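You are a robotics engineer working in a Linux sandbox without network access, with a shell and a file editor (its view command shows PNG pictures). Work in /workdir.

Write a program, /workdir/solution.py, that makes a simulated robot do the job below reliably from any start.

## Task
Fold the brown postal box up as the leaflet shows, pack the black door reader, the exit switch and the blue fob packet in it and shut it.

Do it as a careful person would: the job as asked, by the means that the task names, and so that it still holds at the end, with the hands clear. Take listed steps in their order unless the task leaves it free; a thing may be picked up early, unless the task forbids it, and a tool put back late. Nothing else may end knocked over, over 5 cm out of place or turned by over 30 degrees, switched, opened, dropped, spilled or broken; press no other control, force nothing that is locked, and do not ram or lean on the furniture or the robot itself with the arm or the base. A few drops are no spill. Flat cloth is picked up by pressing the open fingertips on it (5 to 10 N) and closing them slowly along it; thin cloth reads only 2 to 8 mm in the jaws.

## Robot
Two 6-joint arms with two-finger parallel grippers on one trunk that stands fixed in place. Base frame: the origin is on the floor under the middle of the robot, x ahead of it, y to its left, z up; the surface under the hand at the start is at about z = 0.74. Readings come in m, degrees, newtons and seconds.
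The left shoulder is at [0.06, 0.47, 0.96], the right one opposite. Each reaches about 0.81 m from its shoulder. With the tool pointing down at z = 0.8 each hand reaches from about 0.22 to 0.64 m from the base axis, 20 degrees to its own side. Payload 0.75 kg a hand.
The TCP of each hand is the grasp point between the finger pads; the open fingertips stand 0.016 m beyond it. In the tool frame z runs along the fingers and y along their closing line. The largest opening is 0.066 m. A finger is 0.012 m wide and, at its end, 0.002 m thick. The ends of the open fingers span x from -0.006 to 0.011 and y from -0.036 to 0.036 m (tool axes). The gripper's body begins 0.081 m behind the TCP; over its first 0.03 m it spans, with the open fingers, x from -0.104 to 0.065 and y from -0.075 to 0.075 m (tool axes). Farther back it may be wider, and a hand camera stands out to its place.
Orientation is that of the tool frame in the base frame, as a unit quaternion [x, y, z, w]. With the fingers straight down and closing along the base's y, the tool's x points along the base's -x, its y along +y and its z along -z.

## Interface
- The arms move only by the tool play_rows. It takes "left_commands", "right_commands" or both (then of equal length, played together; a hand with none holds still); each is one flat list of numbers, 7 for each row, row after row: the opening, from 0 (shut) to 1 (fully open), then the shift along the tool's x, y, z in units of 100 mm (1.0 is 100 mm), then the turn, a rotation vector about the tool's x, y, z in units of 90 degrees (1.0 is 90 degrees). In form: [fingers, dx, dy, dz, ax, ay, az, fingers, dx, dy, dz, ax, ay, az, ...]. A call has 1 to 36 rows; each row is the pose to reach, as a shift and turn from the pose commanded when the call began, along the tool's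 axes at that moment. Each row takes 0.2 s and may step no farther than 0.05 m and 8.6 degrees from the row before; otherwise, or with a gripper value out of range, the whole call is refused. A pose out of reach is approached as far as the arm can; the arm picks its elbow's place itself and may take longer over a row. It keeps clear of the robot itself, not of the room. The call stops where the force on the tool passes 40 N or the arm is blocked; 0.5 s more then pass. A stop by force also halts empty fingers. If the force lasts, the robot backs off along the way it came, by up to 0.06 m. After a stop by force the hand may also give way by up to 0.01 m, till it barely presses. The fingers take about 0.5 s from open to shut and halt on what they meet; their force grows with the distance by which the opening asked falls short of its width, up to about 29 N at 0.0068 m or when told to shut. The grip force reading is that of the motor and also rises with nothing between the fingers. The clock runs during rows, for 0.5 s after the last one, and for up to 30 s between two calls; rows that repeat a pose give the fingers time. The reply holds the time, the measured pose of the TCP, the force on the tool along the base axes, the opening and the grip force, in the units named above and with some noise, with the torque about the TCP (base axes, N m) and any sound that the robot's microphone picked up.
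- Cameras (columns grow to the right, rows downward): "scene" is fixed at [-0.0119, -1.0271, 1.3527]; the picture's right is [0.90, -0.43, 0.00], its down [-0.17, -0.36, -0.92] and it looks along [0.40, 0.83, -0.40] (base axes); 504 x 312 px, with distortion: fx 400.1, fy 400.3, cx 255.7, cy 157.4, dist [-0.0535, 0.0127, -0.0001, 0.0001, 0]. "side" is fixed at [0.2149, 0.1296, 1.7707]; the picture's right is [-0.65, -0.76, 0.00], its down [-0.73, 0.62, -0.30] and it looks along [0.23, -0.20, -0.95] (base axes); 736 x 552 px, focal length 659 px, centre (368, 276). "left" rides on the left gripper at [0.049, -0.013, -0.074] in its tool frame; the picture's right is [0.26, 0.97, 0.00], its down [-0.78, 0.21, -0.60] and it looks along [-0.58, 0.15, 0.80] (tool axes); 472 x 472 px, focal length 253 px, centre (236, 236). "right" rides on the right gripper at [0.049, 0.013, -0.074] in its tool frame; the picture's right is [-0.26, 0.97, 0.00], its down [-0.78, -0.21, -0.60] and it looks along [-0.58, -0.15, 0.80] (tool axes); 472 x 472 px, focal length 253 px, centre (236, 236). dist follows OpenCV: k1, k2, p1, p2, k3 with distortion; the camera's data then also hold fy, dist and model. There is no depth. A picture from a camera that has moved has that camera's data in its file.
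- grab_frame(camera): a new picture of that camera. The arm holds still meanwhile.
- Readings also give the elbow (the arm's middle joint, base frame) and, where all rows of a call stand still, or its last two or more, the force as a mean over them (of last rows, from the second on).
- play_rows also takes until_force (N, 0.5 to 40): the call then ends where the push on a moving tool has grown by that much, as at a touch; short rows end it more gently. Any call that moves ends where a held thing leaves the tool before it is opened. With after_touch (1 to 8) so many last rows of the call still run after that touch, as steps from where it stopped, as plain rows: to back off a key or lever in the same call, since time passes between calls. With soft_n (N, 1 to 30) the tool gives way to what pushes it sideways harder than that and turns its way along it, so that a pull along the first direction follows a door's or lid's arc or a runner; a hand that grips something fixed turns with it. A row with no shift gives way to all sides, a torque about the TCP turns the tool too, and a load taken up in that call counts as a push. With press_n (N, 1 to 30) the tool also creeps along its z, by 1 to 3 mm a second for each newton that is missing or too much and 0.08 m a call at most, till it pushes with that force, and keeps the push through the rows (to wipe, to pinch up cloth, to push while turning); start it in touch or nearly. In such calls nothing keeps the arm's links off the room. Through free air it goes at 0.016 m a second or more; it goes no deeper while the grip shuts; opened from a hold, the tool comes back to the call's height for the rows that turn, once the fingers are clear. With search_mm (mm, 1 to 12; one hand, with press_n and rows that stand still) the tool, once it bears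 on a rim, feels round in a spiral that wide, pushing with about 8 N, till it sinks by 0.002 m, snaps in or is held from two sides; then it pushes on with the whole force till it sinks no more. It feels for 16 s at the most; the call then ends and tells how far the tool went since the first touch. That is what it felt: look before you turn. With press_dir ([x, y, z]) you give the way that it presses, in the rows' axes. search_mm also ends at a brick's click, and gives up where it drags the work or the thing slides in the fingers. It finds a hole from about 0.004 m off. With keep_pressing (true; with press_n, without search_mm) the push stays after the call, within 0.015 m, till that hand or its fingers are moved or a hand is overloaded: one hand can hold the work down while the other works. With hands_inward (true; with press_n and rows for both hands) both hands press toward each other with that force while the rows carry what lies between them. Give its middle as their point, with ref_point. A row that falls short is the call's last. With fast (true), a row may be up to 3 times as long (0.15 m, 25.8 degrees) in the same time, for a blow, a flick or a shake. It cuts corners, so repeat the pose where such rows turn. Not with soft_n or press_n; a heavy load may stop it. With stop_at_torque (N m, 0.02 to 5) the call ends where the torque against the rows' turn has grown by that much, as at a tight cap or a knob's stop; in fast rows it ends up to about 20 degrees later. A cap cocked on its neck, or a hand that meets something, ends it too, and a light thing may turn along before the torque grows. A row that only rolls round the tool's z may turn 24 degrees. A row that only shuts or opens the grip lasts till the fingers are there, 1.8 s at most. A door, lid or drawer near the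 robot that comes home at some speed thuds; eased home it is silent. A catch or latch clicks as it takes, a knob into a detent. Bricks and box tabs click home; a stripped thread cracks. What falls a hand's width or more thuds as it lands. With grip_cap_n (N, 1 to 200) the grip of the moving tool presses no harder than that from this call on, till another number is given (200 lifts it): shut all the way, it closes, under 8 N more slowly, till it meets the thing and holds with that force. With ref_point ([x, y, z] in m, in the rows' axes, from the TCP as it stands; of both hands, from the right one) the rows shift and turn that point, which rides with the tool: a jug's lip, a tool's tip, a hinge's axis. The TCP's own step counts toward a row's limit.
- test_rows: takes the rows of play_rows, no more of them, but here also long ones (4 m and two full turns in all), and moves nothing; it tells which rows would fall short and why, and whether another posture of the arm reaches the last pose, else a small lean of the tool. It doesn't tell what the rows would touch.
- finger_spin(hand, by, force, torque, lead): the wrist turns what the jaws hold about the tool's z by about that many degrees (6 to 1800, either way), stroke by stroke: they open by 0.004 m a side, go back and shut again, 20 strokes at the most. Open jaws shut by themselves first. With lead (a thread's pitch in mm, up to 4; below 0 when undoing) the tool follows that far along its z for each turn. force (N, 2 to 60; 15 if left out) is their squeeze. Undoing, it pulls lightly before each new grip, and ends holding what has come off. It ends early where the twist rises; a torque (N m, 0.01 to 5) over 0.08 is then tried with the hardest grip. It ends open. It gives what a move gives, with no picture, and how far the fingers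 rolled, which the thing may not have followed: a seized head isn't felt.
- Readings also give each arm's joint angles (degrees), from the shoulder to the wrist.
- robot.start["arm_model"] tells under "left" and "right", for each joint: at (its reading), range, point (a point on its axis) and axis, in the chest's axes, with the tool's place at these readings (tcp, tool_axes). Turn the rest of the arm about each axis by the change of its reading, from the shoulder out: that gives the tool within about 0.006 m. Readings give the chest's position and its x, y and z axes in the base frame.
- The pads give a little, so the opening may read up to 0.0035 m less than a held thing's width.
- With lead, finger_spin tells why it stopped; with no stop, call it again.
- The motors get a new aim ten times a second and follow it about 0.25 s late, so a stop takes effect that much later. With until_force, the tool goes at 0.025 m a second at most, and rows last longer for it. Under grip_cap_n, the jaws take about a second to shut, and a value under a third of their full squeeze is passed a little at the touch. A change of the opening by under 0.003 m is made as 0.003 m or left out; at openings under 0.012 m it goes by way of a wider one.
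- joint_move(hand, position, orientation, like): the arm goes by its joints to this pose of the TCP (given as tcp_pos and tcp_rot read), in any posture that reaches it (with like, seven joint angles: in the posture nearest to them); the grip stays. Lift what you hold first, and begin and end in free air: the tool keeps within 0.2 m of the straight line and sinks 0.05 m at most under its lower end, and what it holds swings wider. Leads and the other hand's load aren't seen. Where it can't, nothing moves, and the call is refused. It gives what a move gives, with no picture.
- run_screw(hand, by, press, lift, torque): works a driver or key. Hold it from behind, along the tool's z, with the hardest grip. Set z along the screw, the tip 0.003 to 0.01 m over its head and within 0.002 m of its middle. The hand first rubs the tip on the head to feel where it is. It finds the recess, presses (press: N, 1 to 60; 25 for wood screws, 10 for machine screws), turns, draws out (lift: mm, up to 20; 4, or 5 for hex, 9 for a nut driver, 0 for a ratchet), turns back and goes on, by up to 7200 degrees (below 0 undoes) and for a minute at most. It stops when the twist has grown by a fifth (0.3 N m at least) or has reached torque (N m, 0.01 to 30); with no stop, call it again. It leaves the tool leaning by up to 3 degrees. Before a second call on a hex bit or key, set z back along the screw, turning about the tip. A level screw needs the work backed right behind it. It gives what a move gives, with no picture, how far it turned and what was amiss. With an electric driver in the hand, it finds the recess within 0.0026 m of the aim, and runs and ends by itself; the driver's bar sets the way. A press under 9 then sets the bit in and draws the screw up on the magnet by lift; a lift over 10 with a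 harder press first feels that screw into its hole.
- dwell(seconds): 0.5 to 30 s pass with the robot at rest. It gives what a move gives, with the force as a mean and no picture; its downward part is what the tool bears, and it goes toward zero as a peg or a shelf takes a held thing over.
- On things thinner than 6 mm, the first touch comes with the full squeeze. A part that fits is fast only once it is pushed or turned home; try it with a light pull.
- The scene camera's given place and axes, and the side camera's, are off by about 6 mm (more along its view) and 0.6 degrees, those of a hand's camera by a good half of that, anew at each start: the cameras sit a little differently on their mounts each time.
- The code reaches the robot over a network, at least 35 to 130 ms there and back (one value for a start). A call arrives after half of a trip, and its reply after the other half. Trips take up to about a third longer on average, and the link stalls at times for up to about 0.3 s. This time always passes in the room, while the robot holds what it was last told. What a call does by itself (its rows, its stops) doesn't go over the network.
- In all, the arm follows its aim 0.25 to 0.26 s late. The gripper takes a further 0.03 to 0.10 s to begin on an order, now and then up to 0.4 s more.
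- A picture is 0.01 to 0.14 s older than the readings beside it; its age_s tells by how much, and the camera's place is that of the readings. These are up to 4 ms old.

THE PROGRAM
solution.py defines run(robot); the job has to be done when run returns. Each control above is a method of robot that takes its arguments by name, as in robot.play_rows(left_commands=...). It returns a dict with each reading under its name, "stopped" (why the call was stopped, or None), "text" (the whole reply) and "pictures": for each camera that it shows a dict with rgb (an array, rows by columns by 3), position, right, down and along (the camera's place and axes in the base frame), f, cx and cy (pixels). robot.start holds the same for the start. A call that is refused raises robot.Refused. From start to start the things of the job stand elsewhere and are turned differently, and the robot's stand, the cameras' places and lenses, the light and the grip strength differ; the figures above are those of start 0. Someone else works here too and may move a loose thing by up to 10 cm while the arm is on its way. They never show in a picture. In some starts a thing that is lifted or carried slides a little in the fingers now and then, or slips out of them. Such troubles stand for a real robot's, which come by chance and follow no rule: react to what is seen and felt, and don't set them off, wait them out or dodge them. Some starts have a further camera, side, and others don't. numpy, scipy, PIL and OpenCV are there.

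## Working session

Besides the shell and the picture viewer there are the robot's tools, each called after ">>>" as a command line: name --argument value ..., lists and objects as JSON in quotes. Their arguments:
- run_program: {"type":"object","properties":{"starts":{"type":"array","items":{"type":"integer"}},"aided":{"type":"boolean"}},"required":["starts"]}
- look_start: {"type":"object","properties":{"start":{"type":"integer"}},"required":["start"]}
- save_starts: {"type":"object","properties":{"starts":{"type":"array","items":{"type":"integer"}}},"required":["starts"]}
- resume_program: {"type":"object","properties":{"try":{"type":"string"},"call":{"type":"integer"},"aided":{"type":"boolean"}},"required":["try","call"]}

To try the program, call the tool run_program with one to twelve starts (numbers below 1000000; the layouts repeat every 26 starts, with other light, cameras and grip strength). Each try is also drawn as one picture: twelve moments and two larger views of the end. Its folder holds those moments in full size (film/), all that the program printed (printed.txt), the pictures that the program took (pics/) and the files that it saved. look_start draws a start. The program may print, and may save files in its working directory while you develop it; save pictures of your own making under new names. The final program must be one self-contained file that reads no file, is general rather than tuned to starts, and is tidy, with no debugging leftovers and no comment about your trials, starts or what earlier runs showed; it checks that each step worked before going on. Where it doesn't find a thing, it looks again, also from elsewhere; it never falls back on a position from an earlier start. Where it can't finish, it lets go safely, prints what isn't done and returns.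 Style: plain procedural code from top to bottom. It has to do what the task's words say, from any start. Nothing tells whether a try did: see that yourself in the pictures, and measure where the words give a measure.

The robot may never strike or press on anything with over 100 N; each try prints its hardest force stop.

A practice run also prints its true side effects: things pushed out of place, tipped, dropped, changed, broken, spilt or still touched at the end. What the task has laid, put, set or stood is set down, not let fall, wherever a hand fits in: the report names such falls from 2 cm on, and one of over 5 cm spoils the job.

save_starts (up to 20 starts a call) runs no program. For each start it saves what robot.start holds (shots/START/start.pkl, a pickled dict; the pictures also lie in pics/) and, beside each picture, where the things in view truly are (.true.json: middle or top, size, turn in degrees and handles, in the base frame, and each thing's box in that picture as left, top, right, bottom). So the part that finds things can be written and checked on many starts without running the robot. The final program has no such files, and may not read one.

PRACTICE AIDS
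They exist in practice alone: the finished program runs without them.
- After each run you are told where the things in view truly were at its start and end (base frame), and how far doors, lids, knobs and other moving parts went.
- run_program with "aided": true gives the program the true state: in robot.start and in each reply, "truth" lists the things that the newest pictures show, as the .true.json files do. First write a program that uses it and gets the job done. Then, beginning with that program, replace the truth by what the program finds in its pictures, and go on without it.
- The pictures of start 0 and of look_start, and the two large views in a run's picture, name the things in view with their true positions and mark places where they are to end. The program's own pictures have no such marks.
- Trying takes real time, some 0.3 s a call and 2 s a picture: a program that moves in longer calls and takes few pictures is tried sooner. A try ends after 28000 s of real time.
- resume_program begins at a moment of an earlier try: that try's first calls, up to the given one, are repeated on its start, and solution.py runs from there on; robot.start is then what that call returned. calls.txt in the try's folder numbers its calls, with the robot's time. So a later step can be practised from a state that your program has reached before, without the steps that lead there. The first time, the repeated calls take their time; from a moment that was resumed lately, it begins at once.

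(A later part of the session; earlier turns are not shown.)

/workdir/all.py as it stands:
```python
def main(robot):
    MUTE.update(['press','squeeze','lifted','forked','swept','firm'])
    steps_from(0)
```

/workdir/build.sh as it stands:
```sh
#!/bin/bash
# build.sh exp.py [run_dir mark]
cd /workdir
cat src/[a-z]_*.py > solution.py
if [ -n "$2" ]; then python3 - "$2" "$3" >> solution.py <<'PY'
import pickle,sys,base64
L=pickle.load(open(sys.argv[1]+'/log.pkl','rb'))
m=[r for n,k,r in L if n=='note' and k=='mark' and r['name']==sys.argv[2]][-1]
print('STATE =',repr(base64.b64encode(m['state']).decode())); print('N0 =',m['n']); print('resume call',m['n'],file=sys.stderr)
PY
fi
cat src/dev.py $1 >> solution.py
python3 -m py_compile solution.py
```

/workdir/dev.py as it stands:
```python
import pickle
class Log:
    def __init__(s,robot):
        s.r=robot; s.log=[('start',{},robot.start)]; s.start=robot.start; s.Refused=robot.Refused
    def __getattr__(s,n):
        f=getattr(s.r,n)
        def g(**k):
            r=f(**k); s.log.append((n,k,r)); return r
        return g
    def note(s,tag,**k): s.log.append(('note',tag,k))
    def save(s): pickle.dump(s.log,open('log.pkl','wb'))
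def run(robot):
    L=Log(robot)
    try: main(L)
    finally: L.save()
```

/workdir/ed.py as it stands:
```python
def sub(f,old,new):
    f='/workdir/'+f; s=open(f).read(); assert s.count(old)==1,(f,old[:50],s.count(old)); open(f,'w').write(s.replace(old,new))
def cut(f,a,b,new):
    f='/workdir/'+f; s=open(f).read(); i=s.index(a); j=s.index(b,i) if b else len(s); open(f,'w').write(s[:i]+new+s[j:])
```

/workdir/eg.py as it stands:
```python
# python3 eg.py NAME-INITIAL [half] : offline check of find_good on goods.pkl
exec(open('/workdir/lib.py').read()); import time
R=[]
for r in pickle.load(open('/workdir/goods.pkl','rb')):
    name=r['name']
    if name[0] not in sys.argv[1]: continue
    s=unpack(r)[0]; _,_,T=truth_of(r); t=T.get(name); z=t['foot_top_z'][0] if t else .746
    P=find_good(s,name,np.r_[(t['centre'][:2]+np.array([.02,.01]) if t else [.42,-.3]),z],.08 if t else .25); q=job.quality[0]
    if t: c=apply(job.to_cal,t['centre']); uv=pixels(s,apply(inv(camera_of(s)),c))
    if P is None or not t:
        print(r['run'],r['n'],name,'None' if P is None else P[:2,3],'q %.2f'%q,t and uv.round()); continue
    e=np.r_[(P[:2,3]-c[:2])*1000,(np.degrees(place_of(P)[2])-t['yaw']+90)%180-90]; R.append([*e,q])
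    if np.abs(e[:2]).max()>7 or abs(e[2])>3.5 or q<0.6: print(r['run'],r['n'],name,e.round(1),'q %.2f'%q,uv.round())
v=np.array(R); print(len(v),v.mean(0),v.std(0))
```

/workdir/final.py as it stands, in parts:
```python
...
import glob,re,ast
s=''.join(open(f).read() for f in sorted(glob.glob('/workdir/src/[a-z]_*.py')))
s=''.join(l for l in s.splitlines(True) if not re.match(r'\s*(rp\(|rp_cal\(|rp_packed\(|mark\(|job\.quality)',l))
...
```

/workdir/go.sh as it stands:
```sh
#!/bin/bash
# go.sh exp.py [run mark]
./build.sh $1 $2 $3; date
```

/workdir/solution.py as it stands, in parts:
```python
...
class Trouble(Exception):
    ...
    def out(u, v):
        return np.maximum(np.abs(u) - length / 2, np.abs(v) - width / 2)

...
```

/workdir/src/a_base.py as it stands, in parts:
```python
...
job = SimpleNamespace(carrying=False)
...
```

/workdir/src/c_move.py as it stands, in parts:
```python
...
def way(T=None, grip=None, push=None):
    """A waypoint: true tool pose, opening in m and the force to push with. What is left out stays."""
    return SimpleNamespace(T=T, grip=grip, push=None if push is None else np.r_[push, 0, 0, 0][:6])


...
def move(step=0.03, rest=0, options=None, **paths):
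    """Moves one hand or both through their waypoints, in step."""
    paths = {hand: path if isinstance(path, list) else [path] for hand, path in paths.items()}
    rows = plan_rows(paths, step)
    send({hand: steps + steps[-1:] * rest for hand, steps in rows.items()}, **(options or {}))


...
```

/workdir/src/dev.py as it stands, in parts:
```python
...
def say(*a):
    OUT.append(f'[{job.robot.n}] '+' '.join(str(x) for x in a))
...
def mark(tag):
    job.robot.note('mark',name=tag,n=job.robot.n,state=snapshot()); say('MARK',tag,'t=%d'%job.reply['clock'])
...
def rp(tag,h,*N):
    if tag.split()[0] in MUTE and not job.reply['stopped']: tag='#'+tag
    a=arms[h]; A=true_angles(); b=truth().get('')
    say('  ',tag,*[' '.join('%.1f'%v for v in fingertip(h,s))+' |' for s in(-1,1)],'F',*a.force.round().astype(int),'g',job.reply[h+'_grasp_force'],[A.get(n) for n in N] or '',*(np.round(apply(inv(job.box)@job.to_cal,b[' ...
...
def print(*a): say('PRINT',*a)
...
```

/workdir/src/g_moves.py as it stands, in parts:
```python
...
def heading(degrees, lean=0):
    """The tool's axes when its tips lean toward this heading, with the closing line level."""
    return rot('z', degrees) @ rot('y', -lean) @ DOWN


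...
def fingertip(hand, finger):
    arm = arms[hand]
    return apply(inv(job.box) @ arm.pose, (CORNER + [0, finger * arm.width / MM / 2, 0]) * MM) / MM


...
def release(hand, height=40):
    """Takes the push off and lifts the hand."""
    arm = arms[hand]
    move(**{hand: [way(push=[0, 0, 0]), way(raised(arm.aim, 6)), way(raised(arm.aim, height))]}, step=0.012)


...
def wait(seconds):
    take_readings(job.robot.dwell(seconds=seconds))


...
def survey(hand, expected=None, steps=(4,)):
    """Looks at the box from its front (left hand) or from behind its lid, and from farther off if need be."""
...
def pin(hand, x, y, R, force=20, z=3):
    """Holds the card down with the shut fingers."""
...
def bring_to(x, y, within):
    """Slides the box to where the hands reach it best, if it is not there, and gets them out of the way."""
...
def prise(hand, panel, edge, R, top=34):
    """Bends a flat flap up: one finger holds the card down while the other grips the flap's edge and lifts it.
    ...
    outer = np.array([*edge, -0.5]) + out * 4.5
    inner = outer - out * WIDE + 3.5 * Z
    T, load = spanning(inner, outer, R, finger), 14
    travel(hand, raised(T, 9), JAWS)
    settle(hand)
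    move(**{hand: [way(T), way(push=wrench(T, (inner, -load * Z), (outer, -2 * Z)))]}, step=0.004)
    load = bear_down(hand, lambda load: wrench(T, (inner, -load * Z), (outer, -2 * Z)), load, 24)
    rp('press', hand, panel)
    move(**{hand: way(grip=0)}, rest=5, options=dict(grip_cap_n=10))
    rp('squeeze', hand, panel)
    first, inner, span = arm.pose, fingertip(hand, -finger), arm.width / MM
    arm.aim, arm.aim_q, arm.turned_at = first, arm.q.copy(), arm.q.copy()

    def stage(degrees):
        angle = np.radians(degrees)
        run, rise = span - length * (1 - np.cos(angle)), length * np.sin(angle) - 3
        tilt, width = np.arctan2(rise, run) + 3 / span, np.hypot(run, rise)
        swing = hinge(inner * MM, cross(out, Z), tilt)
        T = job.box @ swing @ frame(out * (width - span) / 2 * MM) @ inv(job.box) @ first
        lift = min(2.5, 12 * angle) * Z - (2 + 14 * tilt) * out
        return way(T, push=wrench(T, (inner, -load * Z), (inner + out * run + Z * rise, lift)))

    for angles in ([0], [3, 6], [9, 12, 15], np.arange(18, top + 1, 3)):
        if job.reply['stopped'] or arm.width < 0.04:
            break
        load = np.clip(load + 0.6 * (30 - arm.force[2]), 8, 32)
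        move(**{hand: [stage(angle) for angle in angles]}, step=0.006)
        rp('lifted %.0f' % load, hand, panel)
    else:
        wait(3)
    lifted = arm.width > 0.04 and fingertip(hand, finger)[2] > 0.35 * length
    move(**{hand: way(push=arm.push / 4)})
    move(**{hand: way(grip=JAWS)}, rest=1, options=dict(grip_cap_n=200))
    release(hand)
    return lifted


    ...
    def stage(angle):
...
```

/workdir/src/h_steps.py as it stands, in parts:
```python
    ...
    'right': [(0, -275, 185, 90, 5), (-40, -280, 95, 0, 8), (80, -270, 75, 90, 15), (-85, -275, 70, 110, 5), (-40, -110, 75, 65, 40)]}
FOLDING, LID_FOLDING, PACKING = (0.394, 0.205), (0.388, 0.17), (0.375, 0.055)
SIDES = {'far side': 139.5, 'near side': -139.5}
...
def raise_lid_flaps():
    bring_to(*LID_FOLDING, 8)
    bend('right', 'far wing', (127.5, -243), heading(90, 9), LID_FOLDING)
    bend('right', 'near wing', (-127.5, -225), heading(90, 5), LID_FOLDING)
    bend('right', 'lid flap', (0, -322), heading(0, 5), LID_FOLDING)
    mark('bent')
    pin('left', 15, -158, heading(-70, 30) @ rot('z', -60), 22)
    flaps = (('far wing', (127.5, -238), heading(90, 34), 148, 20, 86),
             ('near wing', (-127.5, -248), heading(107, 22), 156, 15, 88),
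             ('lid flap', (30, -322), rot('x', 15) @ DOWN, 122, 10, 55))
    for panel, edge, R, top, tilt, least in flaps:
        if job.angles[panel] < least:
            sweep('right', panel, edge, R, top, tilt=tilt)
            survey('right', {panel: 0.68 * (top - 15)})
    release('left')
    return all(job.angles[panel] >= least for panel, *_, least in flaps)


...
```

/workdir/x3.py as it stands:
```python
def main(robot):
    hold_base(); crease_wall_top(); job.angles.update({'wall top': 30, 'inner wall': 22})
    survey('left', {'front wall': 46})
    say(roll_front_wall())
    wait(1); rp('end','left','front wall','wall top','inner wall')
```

View /tmp/a.png

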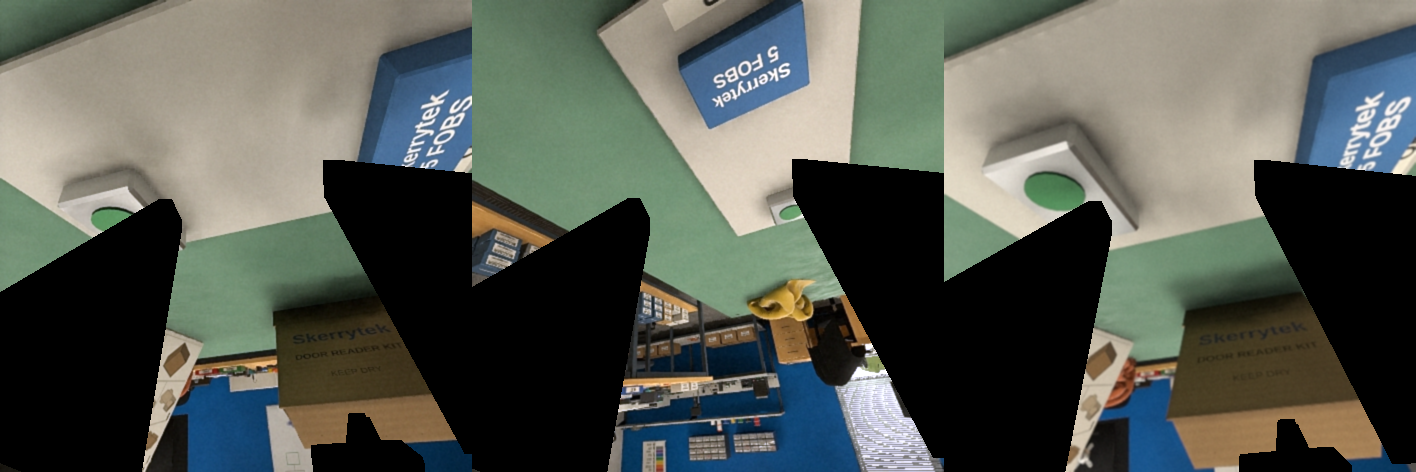

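```bash
cd /workdir; awk '/MARK s0/,/MARK s1/' runs/065_start141/out.txt | grep -vE 'lifted 1[0-4] .*\[0.0\]|^.*see l' | cut -c1-110 | head -64
```

```text
[60] MARK s0 t=110
[64]    #press -144.2 0.3 -0.7 | -78.3 1.0 2.5 | F -2 1 26 g 0.0 [0.0] 0 0 1  
[65]    #squeeze -140.9 0.1 -0.7 | -81.3 0.5 2.4 | F -4 3 29 g 9.7 [0.0] -2 -1 1  
[67]    #lifted 13 -140.7 0.3 4.8 | -81.3 0.9 2.6 | F -8 4 25 g 8.8 [6.3] -2 -1 1  
[68]    #lifted 16 -124.9 0.0 9.2 | -81.9 0.9 2.6 | F -3 0 17 g 0.1 [0.0] -3 -1 1  
[69]    #lifted 24 -94.1 7.8 2.9 | -94.1 7.8 2.9 | F 1 -3 11 g 0.1 [0.0] -13 6 1  
[89]    #press -145.2 -0.7 -0.6 | -79.7 -0.1 2.5 | F 1 0 25 g 0.2 [0.1] -1 -1 1  
[90]    #squeeze -141.8 -0.6 -0.4 | -83.4 -0.6 2.5 | F -1 2 25 g 9.3 [0.2] -4 -1 1  
[91]    #lifted 14 -141.7 -0.7 -0.4 | -83.4 -0.6 2.5 | F -3 3 29 g 8.9 [0.2] -4 -1 1  
[92]    #lifted 14 -141.3 -0.8 4.7 | -83.1 -0.6 2.6 | F -6 2 22 g 8.9 [6.3] -4 -1 1  
[93]    #lifted 19 -122.3 -0.8 8.7 | -83.4 -0.3 2.6 | F 0 -3 17 g 0.1 [0.0] -4 -1 1  
[101]    #press -144.8 -0.8 -0.7 | -79.2 -0.3 2.5 | F 2 0 26 g 0.1 [0.1] 0 -1 1  
[102]    #squeeze -140.9 -0.6 -0.5 | -81.5 -0.3 2.4 | F 0 1 27 g 9.2 [0.1] -2 -1 1  
[103]    #lifted 16 -140.7 -0.6 -0.6 | -81.3 -0.4 2.4 | F -3 4 32 g 9.0 [0.2] -2 -1 1  
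[104]    #lifted 14 -140.7 -0.5 4.6 | -81.6 -0.4 2.5 | F -6 2 22 g 8.6 [6.3] -2 -1 1  
[105]    #lifted 19 -121.9 -0.9 9.0 | -82.3 -0.1 2.8 | F 0 -2 18 g 0.0 [0.0] -3 -1 1  
[106]    #lifted 26 -95.1 6.9 3.2 | -94.2 7.0 2.8 | F 1 -4 12 g 0.0 [0.0] -13 6 1  
[125]    #press -145.1 -0.1 -0.9 | -79.4 0.2 2.3 | F 1 1 28 g 0.0 [0.2] 0 -1 1  
[126]    #squeeze -145.0 -0.1 -0.7 | -81.4 0.2 2.4 | F -2 3 32 g 8.9 [0.2] -2 -1 1  
[127]    #lifted 13 -144.9 -0.0 -0.6 | -81.6 0.2 2.5 | F -1 2 27 g 8.2 [0.2] -2 -1 1  
[128]    #lifted 15 -140.9 0.0 4.3 | -81.9 0.3 2.6 | F -5 2 21 g 8.7 [4.9] -2 -1 1  
[129]    #lifted 20 -139.7 0.1 11.4 | -81.9 0.4 2.7 | F -6 2 25 g 9.2 [13.4] -2 -1 1  
[130]    #lifted 23 -114.2 0.1 15.0 | -83.0 0.9 2.8 | F -1 -4 18 g 0.1 [0.1] -3 -1 1  
[137] PRINT the near side does not come up
[143] AGAIN raise the sides
[145]    #press -143.8 -0.8 -0.8 | -78.4 -0.6 2.4 | F 2 2 27 g 0.1 [0.1] 0 -1 2  
[146]    #squeeze -141.5 -0.9 -0.7 | -81.6 -0.8 2.3 | F -2 2 29 g 8.7 [0.1] -3 -1 1  
[147]    #lifted 15 -141.4 -1.0 -0.7 | -81.7 -0.8 2.2 | F -4 4 29 g 9.0 [0.2] -3 -1 1  
[148]    #lifted 15 -141.3 -0.7 4.5 | -81.7 -0.4 2.5 | F -8 3 24 g 7.6 [6.1] -3 -1 1  
[149]    #lifted 19 -119.7 -1.1 8.4 | -81.8 -0.5 2.7 | F 0 -1 17 g 0.1 [0.3] -3 -1 1  
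[168]    #press -143.6 0.0 -0.9 | -78.4 0.8 2.4 | F 3 -1 23 g 0.0 [0.3] -1 -1 2  
[169]    #squeeze -142.4 0.1 -0.8 | -82.7 0.5 2.2 | F -1 1 31 g 10.0 [0.2] -4 -1 1  
[170]    #lifted 14 -142.4 0.1 -0.7 | -82.7 0.5 2.3 | F -2 2 27 g 9.5 [0.2] -4 -1 1  
[171]    #lifted 15 -142.3 0.3 4.2 | -82.8 0.8 2.5 | F -6 1 21 g 8.6 [6.0] -4 -1 1  
[172]    #lifted 20 -126.5 0.1 9.1 | -83.3 0.9 2.6 | F -2 -1 20 g 0.1 [0.2] -5 -1 1  
[173]    #lifted 27 -95.7 8.8 3.6 | -95.3 8.8 3.4 | F 1 -4 12 g 0.0 [0.2] -15 6 1  
[192]    #press -143.4 -0.5 -0.8 | -78.6 0.4 2.5 | F 3 -1 23 g 0.1 [0.2] 0 -1 2  
[193]    #squeeze -143.3 -0.5 -0.8 | -81.1 0.3 2.3 | F -2 1 31 g 8.9 [0.2] -3 -1 1  
[194]    #lifted 13 -141.4 -0.5 -0.5 | -81.5 0.2 2.5 | F -1 2 26 g 9.5 [0.3] -3 -1 1  
[195]    #lifted 16 -141.3 -0.7 4.2 | -81.5 0.1 2.5 | F -6 1 21 g 7.9 [5.9] -3 -1 1  
[196]    #lifted 21 -121.0 -0.2 8.0 | -83.1 1.0 2.6 | F -1 -3 18 g 0.0 [0.3] -4 -1 1  
[214]    #press -143.9 0.5 -0.8 | -78.9 1.4 2.5 | F 2 2 27 g 0.1 [0.3] -1 -1 2  
[215]    #squeeze -141.8 0.6 -0.5 | -82.8 1.1 2.5 | F -1 1 30 g 9.2 [0.3] -4 -1 1  
[216]    #lifted 14 -141.7 0.6 -0.4 | -82.7 1.1 2.6 | F -1 2 26 g 8.9 [0.3] -4 -1 1  
[217]    #lifted 16 -141.6 0.6 4.0 | -82.8 1.1 2.3 | F -7 2 27 g 8.2 [6.0] -4 -1 1  
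[218]    #lifted 18 -126.8 0.5 9.4 | -83.3 1.5 2.6 | F -2 -1 18 g 0.0 [0.2] -4 -1 1  
[219]    #lifted 26 -96.4 8.9 3.2 | -95.8 8.9 2.9 | F 1 -4 10 g 0.1 [0.2] -14 6 1  
[226] PRINT the near side does not come up
[232] AGAIN raise the sides
[234]    #press -143.9 -0.6 -0.7 | -78.7 0.2 2.6 | F 2 0 24 g 0.1 [0.2] -1 -1 2  
[235]    #squeeze -141.9 -0.7 -0.6 | -82.0 -0.1 2.4 | F -1 2 29 g 9.8 [0.2] -4 -1 1  
[236]    #lifted 15 -141.7 -0.7 -0.5 | -82.0 -0.1 2.4 | F -2 2 28 g 9.0 [0.3] -4 -1 1  
[237]    #lifted 16 -141.6 -0.6 4.4 | -82.0 -0.1 2.6 | F -6 3 23 g 8.7 [6.1] -4 -1 1  
[238]    #lifted 20 -123.6 -0.8 8.7 | -83.3 0.2 2.5 | F 0 -3 18 g 0.1 [0.3] -5 -1 1  
[239]    #lifted 27 -95.6 8.2 2.5 | -95.6 8.2 2.5 | F 0 -4 11 g 24.6 [0.3] -16 6 1  
[258]    #press -144.0 0.4 -0.5 | -78.8 1.0 2.8 | F 2 1 26 g 0.1 [0.3] 0 -1 2  
[259]    #squeeze -143.8 0.3 -0.6 | -80.7 0.7 2.5 | F -2 2 32 g 8.8 [0.3] -2 -1 1  
[260]    #lifted 13 -143.6 0.2 -0.5 | -80.8 0.6 2.5 | F -2 2 28 g 8.5 [0.3] -2 -1 1  
[261]    #lifted 14 -140.7 0.5 4.2 | -81.1 0.8 2.6 | F -4 2 22 g 8.9 [3.8] -2 -1 1  
[262]    #lifted 19 -122.0 0.4 8.2 | -82.9 1.3 2.7 | F 0 -2 16 g 0.1 [1.3] -3 -1 1  
[282]    #press -142.9 -1.1 -0.8 | -77.4 -1.4 2.5 | F 1 2 25 g 0.0 [1.3] -1 -1 2  
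[283]    #squeeze -141.3 -1.3 -0.7 | -80.7 -1.5 2.3 | F -2 4 27 g 8.9 [1.3] -4 -1 1  
[284]    #lifted 16 -141.3 -1.4 -0.5 | -80.7 -1.6 2.3 | F -5 5 25 g 8.9 [1.5] -4 -2 1  
[285]    #lifted 18 -140.9 -1.5 4.7 | -80.6 -1.7 2.6 | F -8 0 26 g 9.8 [7.8] -3 -2 1  
```

```bash
cd /workdir && cat > pr.py <<'EOF'
# python3 pr.py RUNS : prise outcomes
import sys,glob,re,collections
C=collections.defaultdict(list)
for run in sys.argv[1:]:
  for d in sorted(glob.glob(f'runs/{run}_*')):
    L=open(d+'/out.txt').read().splitlines(); i=0; row=[]
    while i<len(L):
        if 'press ' in L[i]:
            j=i+1
            while j<len(L) and re.search('squeeze|lifted|STOP',L[j]): j+=1
            B=[re.findall(r'-?\d+\.?\d*',l.split('press' if 'press' in l else 'squeeze' if 'squeeze' in l else 'lifted')[1]) for l in L[i:j] if 'STOP' not in l]
            v=[float(x) for x in B[0][:6]]; a,b=v[:3],v[3:]
            kind='near' if a[0]<-135 and abs(a[1])<30 else 'far' if b[0]>135 and abs(b[1])<30 else 'inner' if b[1]>170 else 'flap' if min(a[1],b[1])<-310 else 'fw' if max(a[0],b[0])>120 else 'nw'
            ang=float(re.search(r'\[([-\d.]+)\]',L[j-1][6:])[1]) if re.search(r'\[([-\d.]+)\]',L[j-1][6:]) else -1
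            row.append(f'{kind}{ang:.0f}'); C[kind].append(ang); i=j
        else: i+=1
    print(d[5:],*row)
print({k:(sum(a>22 for a in v),len(v)) for k,v in C.items()})
EOF
python3 pr.py 060 064 065
```

```text
060_start52 near34 far34 inner40
060_start55 near0 near34 far34 inner41 fw34 nw34 flap32
060_start57 near34 far34 inner40 fw33 nw34 flap32
060_start60 near34 far34 inner37 fw35 nw35 flap34
060_start62 near34 far34
060_start67 near35 far-1 far34 inner0 inner38 fw33 nw36 flap4 flap37
064_start132 near35 far34 inner41 fw33 nw34 flap33
064_start134 near0 near34 far34 inner39 fw34 nw0 nw1 nw36 flap33
064_start140 near34 far34 inner39 fw34 nw36 flap33
064_start144 near0 near35 far34 inner39 fw34 nw36 flap34
064_start146 near35 far34 inner46 fw34 nw36 flap32
064_start149 near34 far34 inner10 inner47 fw34 nw0 nw0 nw36 flap33
064_start151 near34 far34 inner44 fw34 nw35 flap34
064_start154 near34 far34 inner40 fw34 nw35 flap33
065_start136 near33 far34 inner40 fw34 nw34 flap35
065_start137 near34 far33 inner11 inner55
065_start139 near35 far34 inner36 fw33 nw0 nw33 flap33
065_start141 near0 near0 near0 near0 near0 near0 near0 near0 near0 near1 near36 far34 inner38 fw34 nw1 nw36 flap32
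065_start142 near35 far33 inner38 fw35 nw36 flap34
065_start143 near34 far34 inner38 fw34 nw35 flap34
065_start147 near0 near34 far0 far34 inner-0 inner39 fw34 nw34 flap32
065_start148 near33 far34 inner36 fw34 nw34 flap31
065_start150 near0 near0 near34 far34 inner39 fw34 nw35 flap34
065_start152 near0 near32 far34 inner39 fw34 nw35 flap31
065_start153 near0 near34 far34 inner39 fw34 nw35 flap0 flap34
065_start155 near0 near34 far34 inner39 fw35 nw35 flap34
{'near': (26, 45), 'far': (26, 28), 'inner': (25, 29), 'fw': (23, 23), 'nw': (23, 29), 'flap': (23, 25)}
```

```bash
cd /workdir && cat > mkx.py <<'EOF'
# python3 mkx.py FUNC 'old=>new' ... : prints a copy of a function of src with replacements
import sys,glob,re
s=''.join(open(f).read() for f in sorted(glob.glob('/workdir/src/[a-z]_*.py')))
i=s.index('def '+sys.argv[1]+'('); j=s.index('\n\n\n',i); f=s[i:j]
for a in sys.argv[2:]:
    o,n=a.split('=>'); assert o in f,o; f=f.replace(o,n)
print(f+'\n')
EOF
python3 mkx.py prise 'grip_cap_n=10=>grip_cap_n=CAP' '(2 + 14 * tilt)=>(INW + 14 * tilt)' '[9, 12, 15]=>[9],[12],[15]' > x3.py; cat >> x3.py <<'EOF'
def main(robot):
    global CAP,INW
    for CAP,INW in ((13,2),(10,6),(10,-2)):
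        say('VARIANT',CAP,INW)
        bring_to(*FOLDING,6)
        ok=prise('left','near side',(-139.5,0),heading(-90,5),15)
        survey('left',steps=(8,4))
EOF
sed -i 's/if job.reply\[.stopped.\] or arm.width < 0.04:/if job.reply["stopped"] or arm.width < 0.055:/; s/np.arange(18, top + 1, 3))/)/' x3.py; ./go.sh x3.py runs/065_start141 s0
```

```text
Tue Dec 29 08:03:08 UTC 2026resume call 60
```

>>> resume_program --try "065_start141" --call 60 --aided true

```text
start 141: the program ran to its end; ended at 250 s after 69 calls; force stops 0; side effects: none; picture: runs/069_start141/film.png
truly, at the start (base frame, m): brown postal box middle [0.395, 0.096, 0.741], turned 180.0 degrees; black door reader middle [0.488, -0.347, 0.757], turned -89.0 degrees; brown postal box inside top [0.395, 0.094, 0.743], turned 180.0 degrees; exit switch middle [0.403, -0.348, 0.757], turned -89.0 degrees; blue fob packet middle [0.32, -0.349, 0.756], turned -89.0 degrees; order board middle [0.398, -0.348, 0.744], turned -89.0 degrees; brown postal box lid flap middle [0.394, -0.207, 0.741], turned to 0.0 degrees (shut 90.0, open 0.0); brown postal box right side middle [0.28, 0.096, 0.741], turned to 0.0 degrees (shut 90.0, open 0.0); brown postal box right back ear middle [0.279, -0.009, 0.741], turned to 0.0 degrees (shut 90.0, open 0.0); brown postal box lid middle [0.394, -0.111, 0.741], turned to 0.0 degrees (shut 90.0, open 0.0); brown postal box back wall middle [0.395, -0.01, 0.741], turned to -0.0 degrees (shut 90.0, open 0.0); brown postal box right lid wing middle [0.289, -0.113, 0.741], turned to 0.0 degrees (shut 90.0, open 0.0); brown postal box left lid wing middle [0.5, -0.114, 0.741], turned to 0.0 degrees (shut 90.0, open 0.0); brown postal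 box right front ear middle [0.281, 0.204, 0.741], turned to -0.0 degrees (shut 90.0, open 0.0); brown postal box front wall middle [0.396, 0.201, 0.741], turned to -0.0 degrees (shut 90.0, open 0.0); brown postal box wall top middle [0.396, 0.229, 0.741], turned to -0.0 degrees (shut 90.0, open 0.0)
truly, at the end (base frame, m): brown postal box middle [0.395, 0.199, 0.742], turned -180.0 degrees; black door reader middle [0.488, -0.347, 0.757], turned -89.0 degrees; brown postal box inside top [0.395, 0.198, 0.743], turned -180.0 degrees; exit switch middle [0.403, -0.348, 0.757], turned -89.0 degrees; blue fob packet middle [0.32, -0.349, 0.756], turned -89.0 degrees; brown postal box front wall middle [0.394, 0.305, 0.742], turned to 0.0 degrees (shut 90.0, open 0.0); brown postal box wall top middle [0.394, 0.332, 0.742], turned to -0.0 degrees (shut 90.0, open 0.0); brown postal box inner wall middle [0.394, 0.359, 0.742], turned to -0.0 degrees (shut 90.0, open 0.0); brown postal box right front ear middle [0.279, 0.306, 0.744], turned to 0.0 degrees (shut 90.0, open 0.0); brown postal box left front ear middle [0.51, 0.307, 0.742], turned to 0.0 degrees (shut 90.0, open 0.0); order board middle [0.398, -0.348, 0.744], turned -89.0 degrees; brown postal box right side middle [0.279, 0.199, 0.744], turned to 6.6 degrees (shut 90.0, open 0.0); brown postal box left side middle [0.511, 0.2, 0.742], turned to 0.0 degrees (shut 90.0, open 0.0); brown postal box back wall middle [0.395, 0.093, 0.742], turned to -0.0 degrees (shut 90.0, open 0.0); brown postal box right back ear middle [0.28, 0.094, 0.744], turned to 0.0 degrees (shut 90.0, open 0.0); brown postal box left back ear middle [0.511, 0.094, 0.742], turned to 0.0 degrees (shut 90.0, open 0.0)
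truly, parts that move: brown postal box lid flap turns from 90 (shut) to 0 (open) degrees: 0 at the start, 0 to 0 on the way, 0 at the end; brown postal box right side turns from 90 (shut) to 0 (open) degrees: 0 at the start, 0 to 20.6 on the way, 6.6 at the end; brown postal box right back ear turns from 90 (shut) to 0 (open) degrees: 0 at the start, 0 to 0 on the way, 0 at the end; brown postal box lid turns from 90 (shut) to 0 (open) degrees: 0 at the start, 0 to 0 on the way, -0 at the end; brown postal box back wall turns from 90 (shut) to 0 (open) degrees: -0 at the start, -0 to -0 on the way, -0 at the end; brown postal box right lid wing turns from 90 (shut) to 0 (open) degrees: 0 at the start, 0 to 0.1 on the way, 0.1 at the end; brown postal box left lid wing turns from 90 (shut) to 0 (open) degrees: 0 at the start, 0 to 0 on the way, 0 at the end; brown postal box right front ear turns from 90 (shut) to 0 (open) degrees: -0 at the start, -0 to -0 on the way, 0 at the end
```

```bash
cd /workdir; grep -v 'see l' runs/069_start141/out.txt | cut -c1-120
```

```text
[60] VARIANT 13 2
[74]    press -144.1 -1.4 -0.3 | -78.5 -1.3 2.8 | F 0 3 24 g 0.1 [0.0] -1 -1 1  
[75]    squeeze -141.4 -1.5 -0.2 | -81.7 -1.5 2.8 | F -3 3 25 g 12.4 [0.1] -4 -1 1  
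[76]    lifted 17 -141.5 -1.5 -0.1 | -81.7 -1.6 2.8 | F -3 5 25 g 11.6 [0.2] -4 -1 1  
[77]    lifted 20 -141.2 -1.4 4.3 | -81.7 -1.4 2.4 | F -6 2 25 g 11.8 [5.9] -4 -1 1  
[78]    lifted 23 -140.9 -1.4 6.9 | -81.6 -1.3 2.4 | F -6 2 29 g 10.5 [9.1] -4 -1 1  
[79]    lifted 24 -140.2 -1.5 9.8 | -81.5 -1.4 2.4 | F -7 4 28 g 12.8 [12.6] -4 -1 1  
[80]    lifted 25 -139.6 -1.4 11.8 | -81.5 -1.4 2.4 | F -8 2 29 g 11.8 [15.2] -4 -1 1  
[87] VARIANT 10 6
[90]    press -143.4 -0.4 -0.6 | -78.3 0.3 2.9 | F 3 1 23 g 0.0 [2.7] -1 -1 2  
[91]    squeeze -140.9 -0.4 -0.5 | -82.6 0.0 2.5 | F -1 2 27 g 9.2 [2.7] -3 -1 1  
[92]    lifted 16 -140.7 -0.4 -0.6 | -82.4 0.1 2.4 | F -6 3 28 g 8.8 [2.7] -3 -1 1  
[93]    lifted 17 -140.6 -0.3 4.6 | -82.6 0.2 2.7 | F -11 2 23 g 7.4 [8.7] -3 -1 1  
[94]    lifted 21 -140.1 -0.5 7.0 | -82.4 0.2 2.4 | F -11 2 29 g 9.3 [12.0] -3 -1 1  
[95]    lifted 22 -139.3 -0.6 9.3 | -81.9 0.1 2.5 | F -11 1 27 g 9.0 [14.8] -3 -1 1  
[96]    lifted 24 -138.9 -0.4 11.6 | -82.1 0.4 2.4 | F -12 2 28 g 8.4 [17.8] -3 -1 1  
[103] VARIANT 10 -2
[116]    press -144.4 0.4 -0.8 | -79.1 0.6 2.5 | F 2 -1 24 g 0.0 [4.8] 0 -1 2  
[117]    squeeze -142.2 0.2 -0.5 | -83.2 0.1 2.4 | F -2 2 27 g 8.9 [4.9] -4 -1 1  
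[118]    lifted 16 -142.3 0.2 -0.5 | -83.3 0.1 2.4 | F 1 2 31 g 8.7 [4.9] -4 -1 1  
[119]    lifted 15 -142.1 0.3 4.5 | -83.3 0.3 2.4 | F -1 1 21 g 8.0 [11.0] -4 -1 1  
[120]    lifted 20 -141.8 0.3 6.9 | -83.4 0.2 2.4 | F -2 1 26 g 9.8 [14.0] -4 -1 1  
[121]    lifted 22 -141.3 0.5 9.5 | -83.4 0.5 2.6 | F -2 1 27 g 8.8 [17.1] -4 -1 1  
[122]    lifted 24 -140.8 0.3 11.7 | -83.3 0.3 2.6 | F -3 0 28 g 8.1 [19.9] -4 -1 1  
```

```bash
cd /workdir && python3 mkx.py prise 'grip_cap_n=10=>grip_cap_n=CAP' '(2 + 14 * tilt)=>(INW + 14 * tilt)' '([0], [3, 6], [9, 12, 15], np.arange(18, top + 1, 3))=>STG' 'arm.width < 0.04:=>arm.width < 0.055:' "    else:
        wait(3)=>" > x3.py; cat >> x3.py <<'EOF'
def main(robot):
    global CAP,INW,STG
    MUTE.update(['press','squeeze'])
    A=([0], [3, 6], [9, 12, 15]); B=([0],[3,6],[9],[12],[15]); C=([0],[3,6],np.arange(7.5,15.1,1.5))
    for CAP,INW,STG in ((10,2,A),(13,2,A),(10,2,B),(10,2,C),(10,6,A),(10,2,A),(13,2,A)):
        say('VARIANT',CAP,INW,len(STG),len(STG[-1]))
        bring_to(*FOLDING,10)
        ok=prise('left','near side',(-139.5,0),heading(-90,5),15)
        pin('left',-120,0,heading(-90,5),12); release('left')
        survey('left',steps=(8,4))
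EOF
./go.sh x3.py runs/065_start141 s0
```

```text
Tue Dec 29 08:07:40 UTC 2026resume call 60
```

>>> resume_program --try "065_start141" --call 60 --aided true

```text
start 141: the program ran to its end; ended at 359 s after 135 calls; force stops 0; side effects: none; picture: runs/070_start141/film.png
truly, at the start (base frame, m): brown postal box middle [0.395, 0.096, 0.741], turned 180.0 degrees; black door reader middle [0.488, -0.347, 0.757], turned -89.0 degrees; brown postal box inside top [0.395, 0.094, 0.743], turned 180.0 degrees; exit switch middle [0.403, -0.348, 0.757], turned -89.0 degrees; blue fob packet middle [0.32, -0.349, 0.756], turned -89.0 degrees; order board middle [0.398, -0.348, 0.744], turned -89.0 degrees; brown postal box lid flap middle [0.394, -0.207, 0.741], turned to 0.0 degrees (shut 90.0, open 0.0); brown postal box right side middle [0.28, 0.096, 0.741], turned to 0.0 degrees (shut 90.0, open 0.0); brown postal box right back ear middle [0.279, -0.009, 0.741], turned to 0.0 degrees (shut 90.0, open 0.0); brown postal box lid middle [0.394, -0.111, 0.741], turned to 0.0 degrees (shut 90.0, open 0.0); brown postal box back wall middle [0.395, -0.01, 0.741], turned to -0.0 degrees (shut 90.0, open 0.0); brown postal box right lid wing middle [0.289, -0.113, 0.741], turned to 0.0 degrees (shut 90.0, open 0.0); brown postal box left lid wing middle [0.5, -0.114, 0.741], turned to 0.0 degrees (shut 90.0, open 0.0); brown postal box right front ear middle [0.281, 0.204, 0.741], turned to -0.0 degrees (shut 90.0, open 0.0); brown postal box front wall middle [0.396, 0.201, 0.741], turned to -0.0 degrees (shut 90.0, open 0.0); brown postal box wall top middle [0.396, 0.229, 0.741], turned to -0.0 degrees (shut 90.0, open 0.0)
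truly, at the end (base frame, m): brown postal box middle [0.405, 0.205, 0.741], turned 179.0 degrees; black door reader middle [0.488, -0.347, 0.757], turned -89.0 degrees; brown postal box inside top [0.405, 0.203, 0.743], turned 179.0 degrees; exit switch middle [0.403, -0.348, 0.757], turned -89.0 degrees; blue fob packet middle [0.32, -0.349, 0.756], turned -89.0 degrees; brown postal box front wall middle [0.407, 0.311, 0.742], turned to 0.3 degrees (shut 90.0, open 0.0); brown postal box wall top middle [0.407, 0.338, 0.742], turned to -0.0 degrees (shut 90.0, open 0.0); brown postal box inner wall middle [0.407, 0.365, 0.742], turned to -0.0 degrees (shut 90.0, open 0.0); brown postal box right front ear middle [0.291, 0.314, 0.744], turned to 0.0 degrees (shut 90.0, open 0.0); brown postal box left front ear middle [0.522, 0.311, 0.742], turned to 0.0 degrees (shut 90.0, open 0.0); order board middle [0.398, -0.348, 0.744], turned -89.0 degrees; brown postal box right side middle [0.29, 0.206, 0.744], turned to 5.9 degrees (shut 90.0, open 0.0); brown postal box left side middle [0.521, 0.203, 0.742], turned to 0.1 degrees (shut 90.0, open 0.0); brown postal box back wall middle [0.404, 0.099, 0.742], turned to 0.0 degrees (shut 90.0, open 0.0); brown postal box right back ear middle [0.288, 0.101, 0.744], turned to 0.0 degrees (shut 90.0, open 0.0); brown postal box left back ear middle [0.519, 0.098, 0.742], turned to 0.0 degrees (shut 90.0, open 0.0)
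truly, parts that move: brown postal box lid flap turns from 90 (shut) to 0 (open) degrees: 0 at the start, 0 to 0 on the way, 0 at the end; brown postal box right side turns from 90 (shut) to 0 (open) degrees: 0 at the start, 0 to 20.9 on the way, 5.9 at the end; brown postal box right back ear turns from 90 (shut) to 0 (open) degrees: 0 at the start, 0 to 0.1 on the way, 0 at the end; brown postal box lid turns from 90 (shut) to 0 (open) degrees: 0 at the start, 0 to 0 on the way, -0 at the end; brown postal box back wall turns from 90 (shut) to 0 (open) degrees: -0 at the start, -0 to 0.9 on the way, 0 at the end; brown postal box right lid wing turns from 90 (shut) to 0 (open) degrees: 0 at the start, 0 to 0.2 on the way, 0.2 at the end; brown postal box left lid wing turns from 90 (shut) to 0 (open) degrees: 0 at the start, 0 to 0 on the way, 0 at the end; brown postal box right front ear turns from 90 (shut) to 0 (open) degrees: -0 at the start, -0 to -0 on the way, 0 at the end
```

```bash
cd /workdir; grep -vE 'see l|#' runs/070_start141/out.txt | cut -c1-120
```

```text
[60] VARIANT 10 2 3 3
[77]    lifted 18 -140.7 0.2 -0.3 | -80.1 0.8 2.6 | F -3 1 28 g 9.0 [0.2] -3 -1 1  
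[78]    lifted 19 -140.4 0.3 4.5 | -79.9 0.9 2.5 | F -7 3 26 g 7.7 [6.1] -3 -1 1  
[79]    lifted 21 -121.3 0.3 8.6 | -81.3 1.1 2.5 | F 0 0 16 g 0.0 [0.0] -4 -1 1  
[90] VARIANT 13 2 3 3
[94]    lifted 16 -140.5 -0.7 -0.8 | -81.4 -0.7 2.3 | F -1 1 27 g 11.3 [-0.0] -3 -1 1  
[95]    lifted 18 -140.1 -0.7 4.6 | -81.4 -0.6 2.4 | F -7 3 27 g 10.6 [6.4] -2 -1 1  
[96]    lifted 20 -139.0 -0.7 11.6 | -81.5 -0.5 2.2 | F -9 3 28 g 11.4 [15.3] -2 -1 1  
[106] VARIANT 10 2 5 1
[112]    lifted 13 -140.7 0.7 -0.4 | -82.0 1.0 2.6 | F -3 1 24 g 8.6 [0.6] -3 -1 1  
[113]    lifted 16 -140.5 0.9 4.2 | -81.8 1.2 2.4 | F -6 2 25 g 7.5 [6.4] -3 -1 1  
[114]    lifted 19 -140.0 0.9 6.9 | -81.8 1.1 2.4 | F -9 1 26 g 9.1 [9.8] -3 -1 1  
[115]    lifted 22 -139.6 0.8 9.3 | -81.8 1.1 2.4 | F -8 2 29 g 8.1 [12.7] -3 -1 1  
[116]    lifted 23 -139.1 0.9 11.8 | -81.8 1.2 2.4 | F -7 2 29 g 11.5 [16.2] -3 -1 1  
[126] VARIANT 10 2 3 6
[130]    lifted 15 -141.4 -0.0 -0.5 | -82.2 0.1 2.6 | F -1 1 24 g 9.1 [2.2] -3 -1 1  
[131]    lifted 18 -141.3 0.1 3.9 | -82.3 0.3 2.3 | F -5 2 25 g 8.0 [7.8] -3 -1 1  
[132]    lifted 21 -139.6 0.1 11.9 | -81.8 0.5 2.6 | F -8 1 26 g 8.6 [17.3] -3 -1 1  
[142] VARIANT 10 6 3 3
[146]    lifted 15 -140.1 0.8 -0.6 | -81.4 1.0 2.4 | F -7 2 29 g 9.8 [3.3] -3 -2 1  
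[147]    lifted 16 -139.9 0.8 4.4 | -81.3 1.0 2.5 | F -11 2 25 g 9.2 [9.1] -2 -2 1  
[148]    lifted 19 -138.0 0.6 11.9 | -80.8 1.1 2.6 | F -12 1 24 g 9.5 [18.5] -2 -2 1  
[158] VARIANT 10 2 3 3
[166]    lifted 16 -140.8 0.6 -0.6 | -82.1 0.5 2.4 | F -3 2 28 g 8.6 [4.4] -3 -2 1  
[167]    lifted 17 -140.3 0.6 4.5 | -81.9 0.6 2.5 | F -6 1 24 g 8.0 [10.5] -3 -2 1  
[168]    lifted 21 -139.2 1.0 12.2 | -82.1 0.9 2.7 | F -9 2 27 g 8.0 [19.9] -3 -2 1  
[178] VARIANT 13 2 3 3
[183]    lifted 14 -140.8 -0.4 -0.6 | -82.9 -0.1 2.5 | F -2 1 26 g 12.8 [5.2] -3 -1 1  
[184]    lifted 17 -140.8 -0.2 4.5 | -83.1 0.1 2.5 | F -5 2 24 g 10.9 [11.4] -3 -1 1  
[185]    lifted 20 -139.1 -0.3 11.8 | -82.8 -0.0 2.4 | F -8 2 28 g 11.8 [20.6] -3 -1 1  
```

```bash
cd /workdir; cat > /tmp/p.py <<'EOF'
from ed import *
sub('src/g_moves.py',"move(**{hand: way(grip=0)}, rest=5, options=dict(grip_cap_n=10))\n    rp('squeeze'","move(**{hand: way(grip=0)}, rest=5, options=dict(grip_cap_n=12.5))\n    rp('squeeze'")
sub('src/g_moves.py',"(2 + 14 * tilt) * out","(3 + 13 * tilt) * out")
cut('src/g_moves.py',"    for angles in ([0], [3, 6]","    move(**{hand: way(push=arm.push / 4)})","""    def gripping():
        return arm.width > 0.04 and job.reply[hand + '_grasp_force'] > 4 and not job.reply['stopped']

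    for angles in ([0], [3, 6], np.arange(7.5, 13, 1.5), np.arange(13.5, 19, 1.5), np.arange(20, top + 1, 2)):
        load = np.clip(load + 0.6 * (30 - arm.force[2]), 8, 32)
        move(**{hand: [stage(angle) for angle in angles]}, step=0.006)
        rp('lifted %.0f' % load, hand, panel)
        if not gripping():
            break
    else:
        wait(3)
    lifted = gripping() and fingertip(hand, finger)[2] > 0.35 * length
""")
sub('src/h_steps.py',"""    mark('bent')
""","""    bring_to(*LID_FOLDING, 7)
    mark('bent')
""")
sub('src/h_steps.py',"(0.388, 0.17)","(0.39, 0.17)")
EOF
python3 /tmp/p.py; awk '/MARK s4/,/MARK s5/' runs/065_start147/out.txt | grep -v '#lifted\|#press\|#squeeze\|#firm' | cut -c1-150
```

```text
[313] MARK s4 t=673
[321] see l [387 170   0] err [ 0.9  1.4 -0.1] q 245 1.00  
[341] see r [379 171  -1] err [-1.2 -0.7  0.3] q 363 1.00  
[357] see r [378 172  -1] err [-1.2 -0.2 -0. ] q 371 1.00  
[373] see r [378 174   0] err [-0.8 -0.3  0. ] q 355 1.00  
[373] MARK bent t=791
[382]    #swept 58.0 -241.8 16.1 | -7.9 -242.2 15.8 | F 3 0 3 g 0.1 [159.2] 3 -3 2  
[390]    held 56.9 -240.1 16.5 | -9.0 -240.6 16.6 | F 1 -1 1 g 0.0 [158.9] 3 -3 2  
[394] see r [379 172  -1] err [-1.8  0.2  0.2] fw=95(95) q 123 1.00  
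[400]    #swept 7.1 -242.2 13.4 | -56.3 -260.0 13.7 | F -2 -1 2 g 0.1 [14.9] 2 0 2  ASTRAY
[408]    held 8.4 -240.9 13.2 | -55.1 -258.7 13.5 | F -3 0 1 g 0.1 [14.9] 2 0 2  ASTRAY
[414] see r [380 171  -1] err [-1.8 -0.3  0.2] nw=24(15) q 131 1.00  
[419]    #swept 26.2 -266.3 20.4 | 25.3 -202.5 37.1 | F -2 -6 4 g 0.0 [132.6] 2 1 2  
[423]    held 26.3 -265.4 19.6 | 25.2 -201.6 36.2 | F -1 -5 3 g 0.0 [135.6] 2 1 2  
[427] see r [381 171  -1] err [-1.2 -0.2  0.1] lf=83(80) nw=24(15) q 138 1.00  
[428] AGAIN raise the lid's wings and flap
[437] see l [391 169   0] err [0.9 1.3 0. ] nw=24(15) q 254 0.97  
[438] MARK bent t=904
[446]    #swept 5.0 -232.3 12.4 | -58.2 -251.0 13.0 | F -4 -1 5 g 0.1 [155.9] 0 -2 2  
[454]    held 5.3 -232.0 11.9 | -57.9 -250.9 12.6 | F -4 -3 3 g 0.1 [156.9] 0 -2 2  
[458] see r [390 165   2] err [-0.2 -0.6  0.1] nw=94(94) q 163 0.98  
[459] MARK s5 t=939
```

```bash
cd /workdir; ./go.sh all.py; python3 dry.py 0 2>&1 | tail -8 | cut -c1-200
```

```text
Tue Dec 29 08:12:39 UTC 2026
roll the front wall over rows 200 | gap 45  | reach 0.568  | limit 6  | j5 21  {('roll_over', 'l', 'iw'): -8}
TROUBLE the far wing does not come up <module>
raise the lid's wings and flap rows 268 | gap 72  | reach 0.578  | limit 9  | j5 20  {}
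raise the back wall rows 160 | gap 28  | reach 0.584  | limit 20  | j5 31  {('pin', 'l', 'iw'): 2, ('get_behind_lid', 'r', 'lf'): -2}
pack the door reader rows 237 | gap -4 ('left', 'slide_blank', array([-17.,  17.,  21.])) | reach 0.578  | limit 16  | j5 21  {('slide_blank', 'r', 'l'): -28, ('slide_blank', 'r', 'lf'): -27, ('slide_
pack the exit switch rows 104 | gap 166  | reach 0.580  | limit 7  | j5 43  {}
pack the fob packet rows 99 | gap 146  | reach 0.572  | limit 16  | j5 33  {('pick', 'r', 'lf'): 3}
shut the box rows 258 | gap 51  | reach 0.537  | limit 28  | j5 32  {('get_behind_lid', 'r', 'lf'): 4}
```

```bash
cd /workdir && grep -n "grasp_force" dry.py | cut -c1-200
```

```text
(no output)
```

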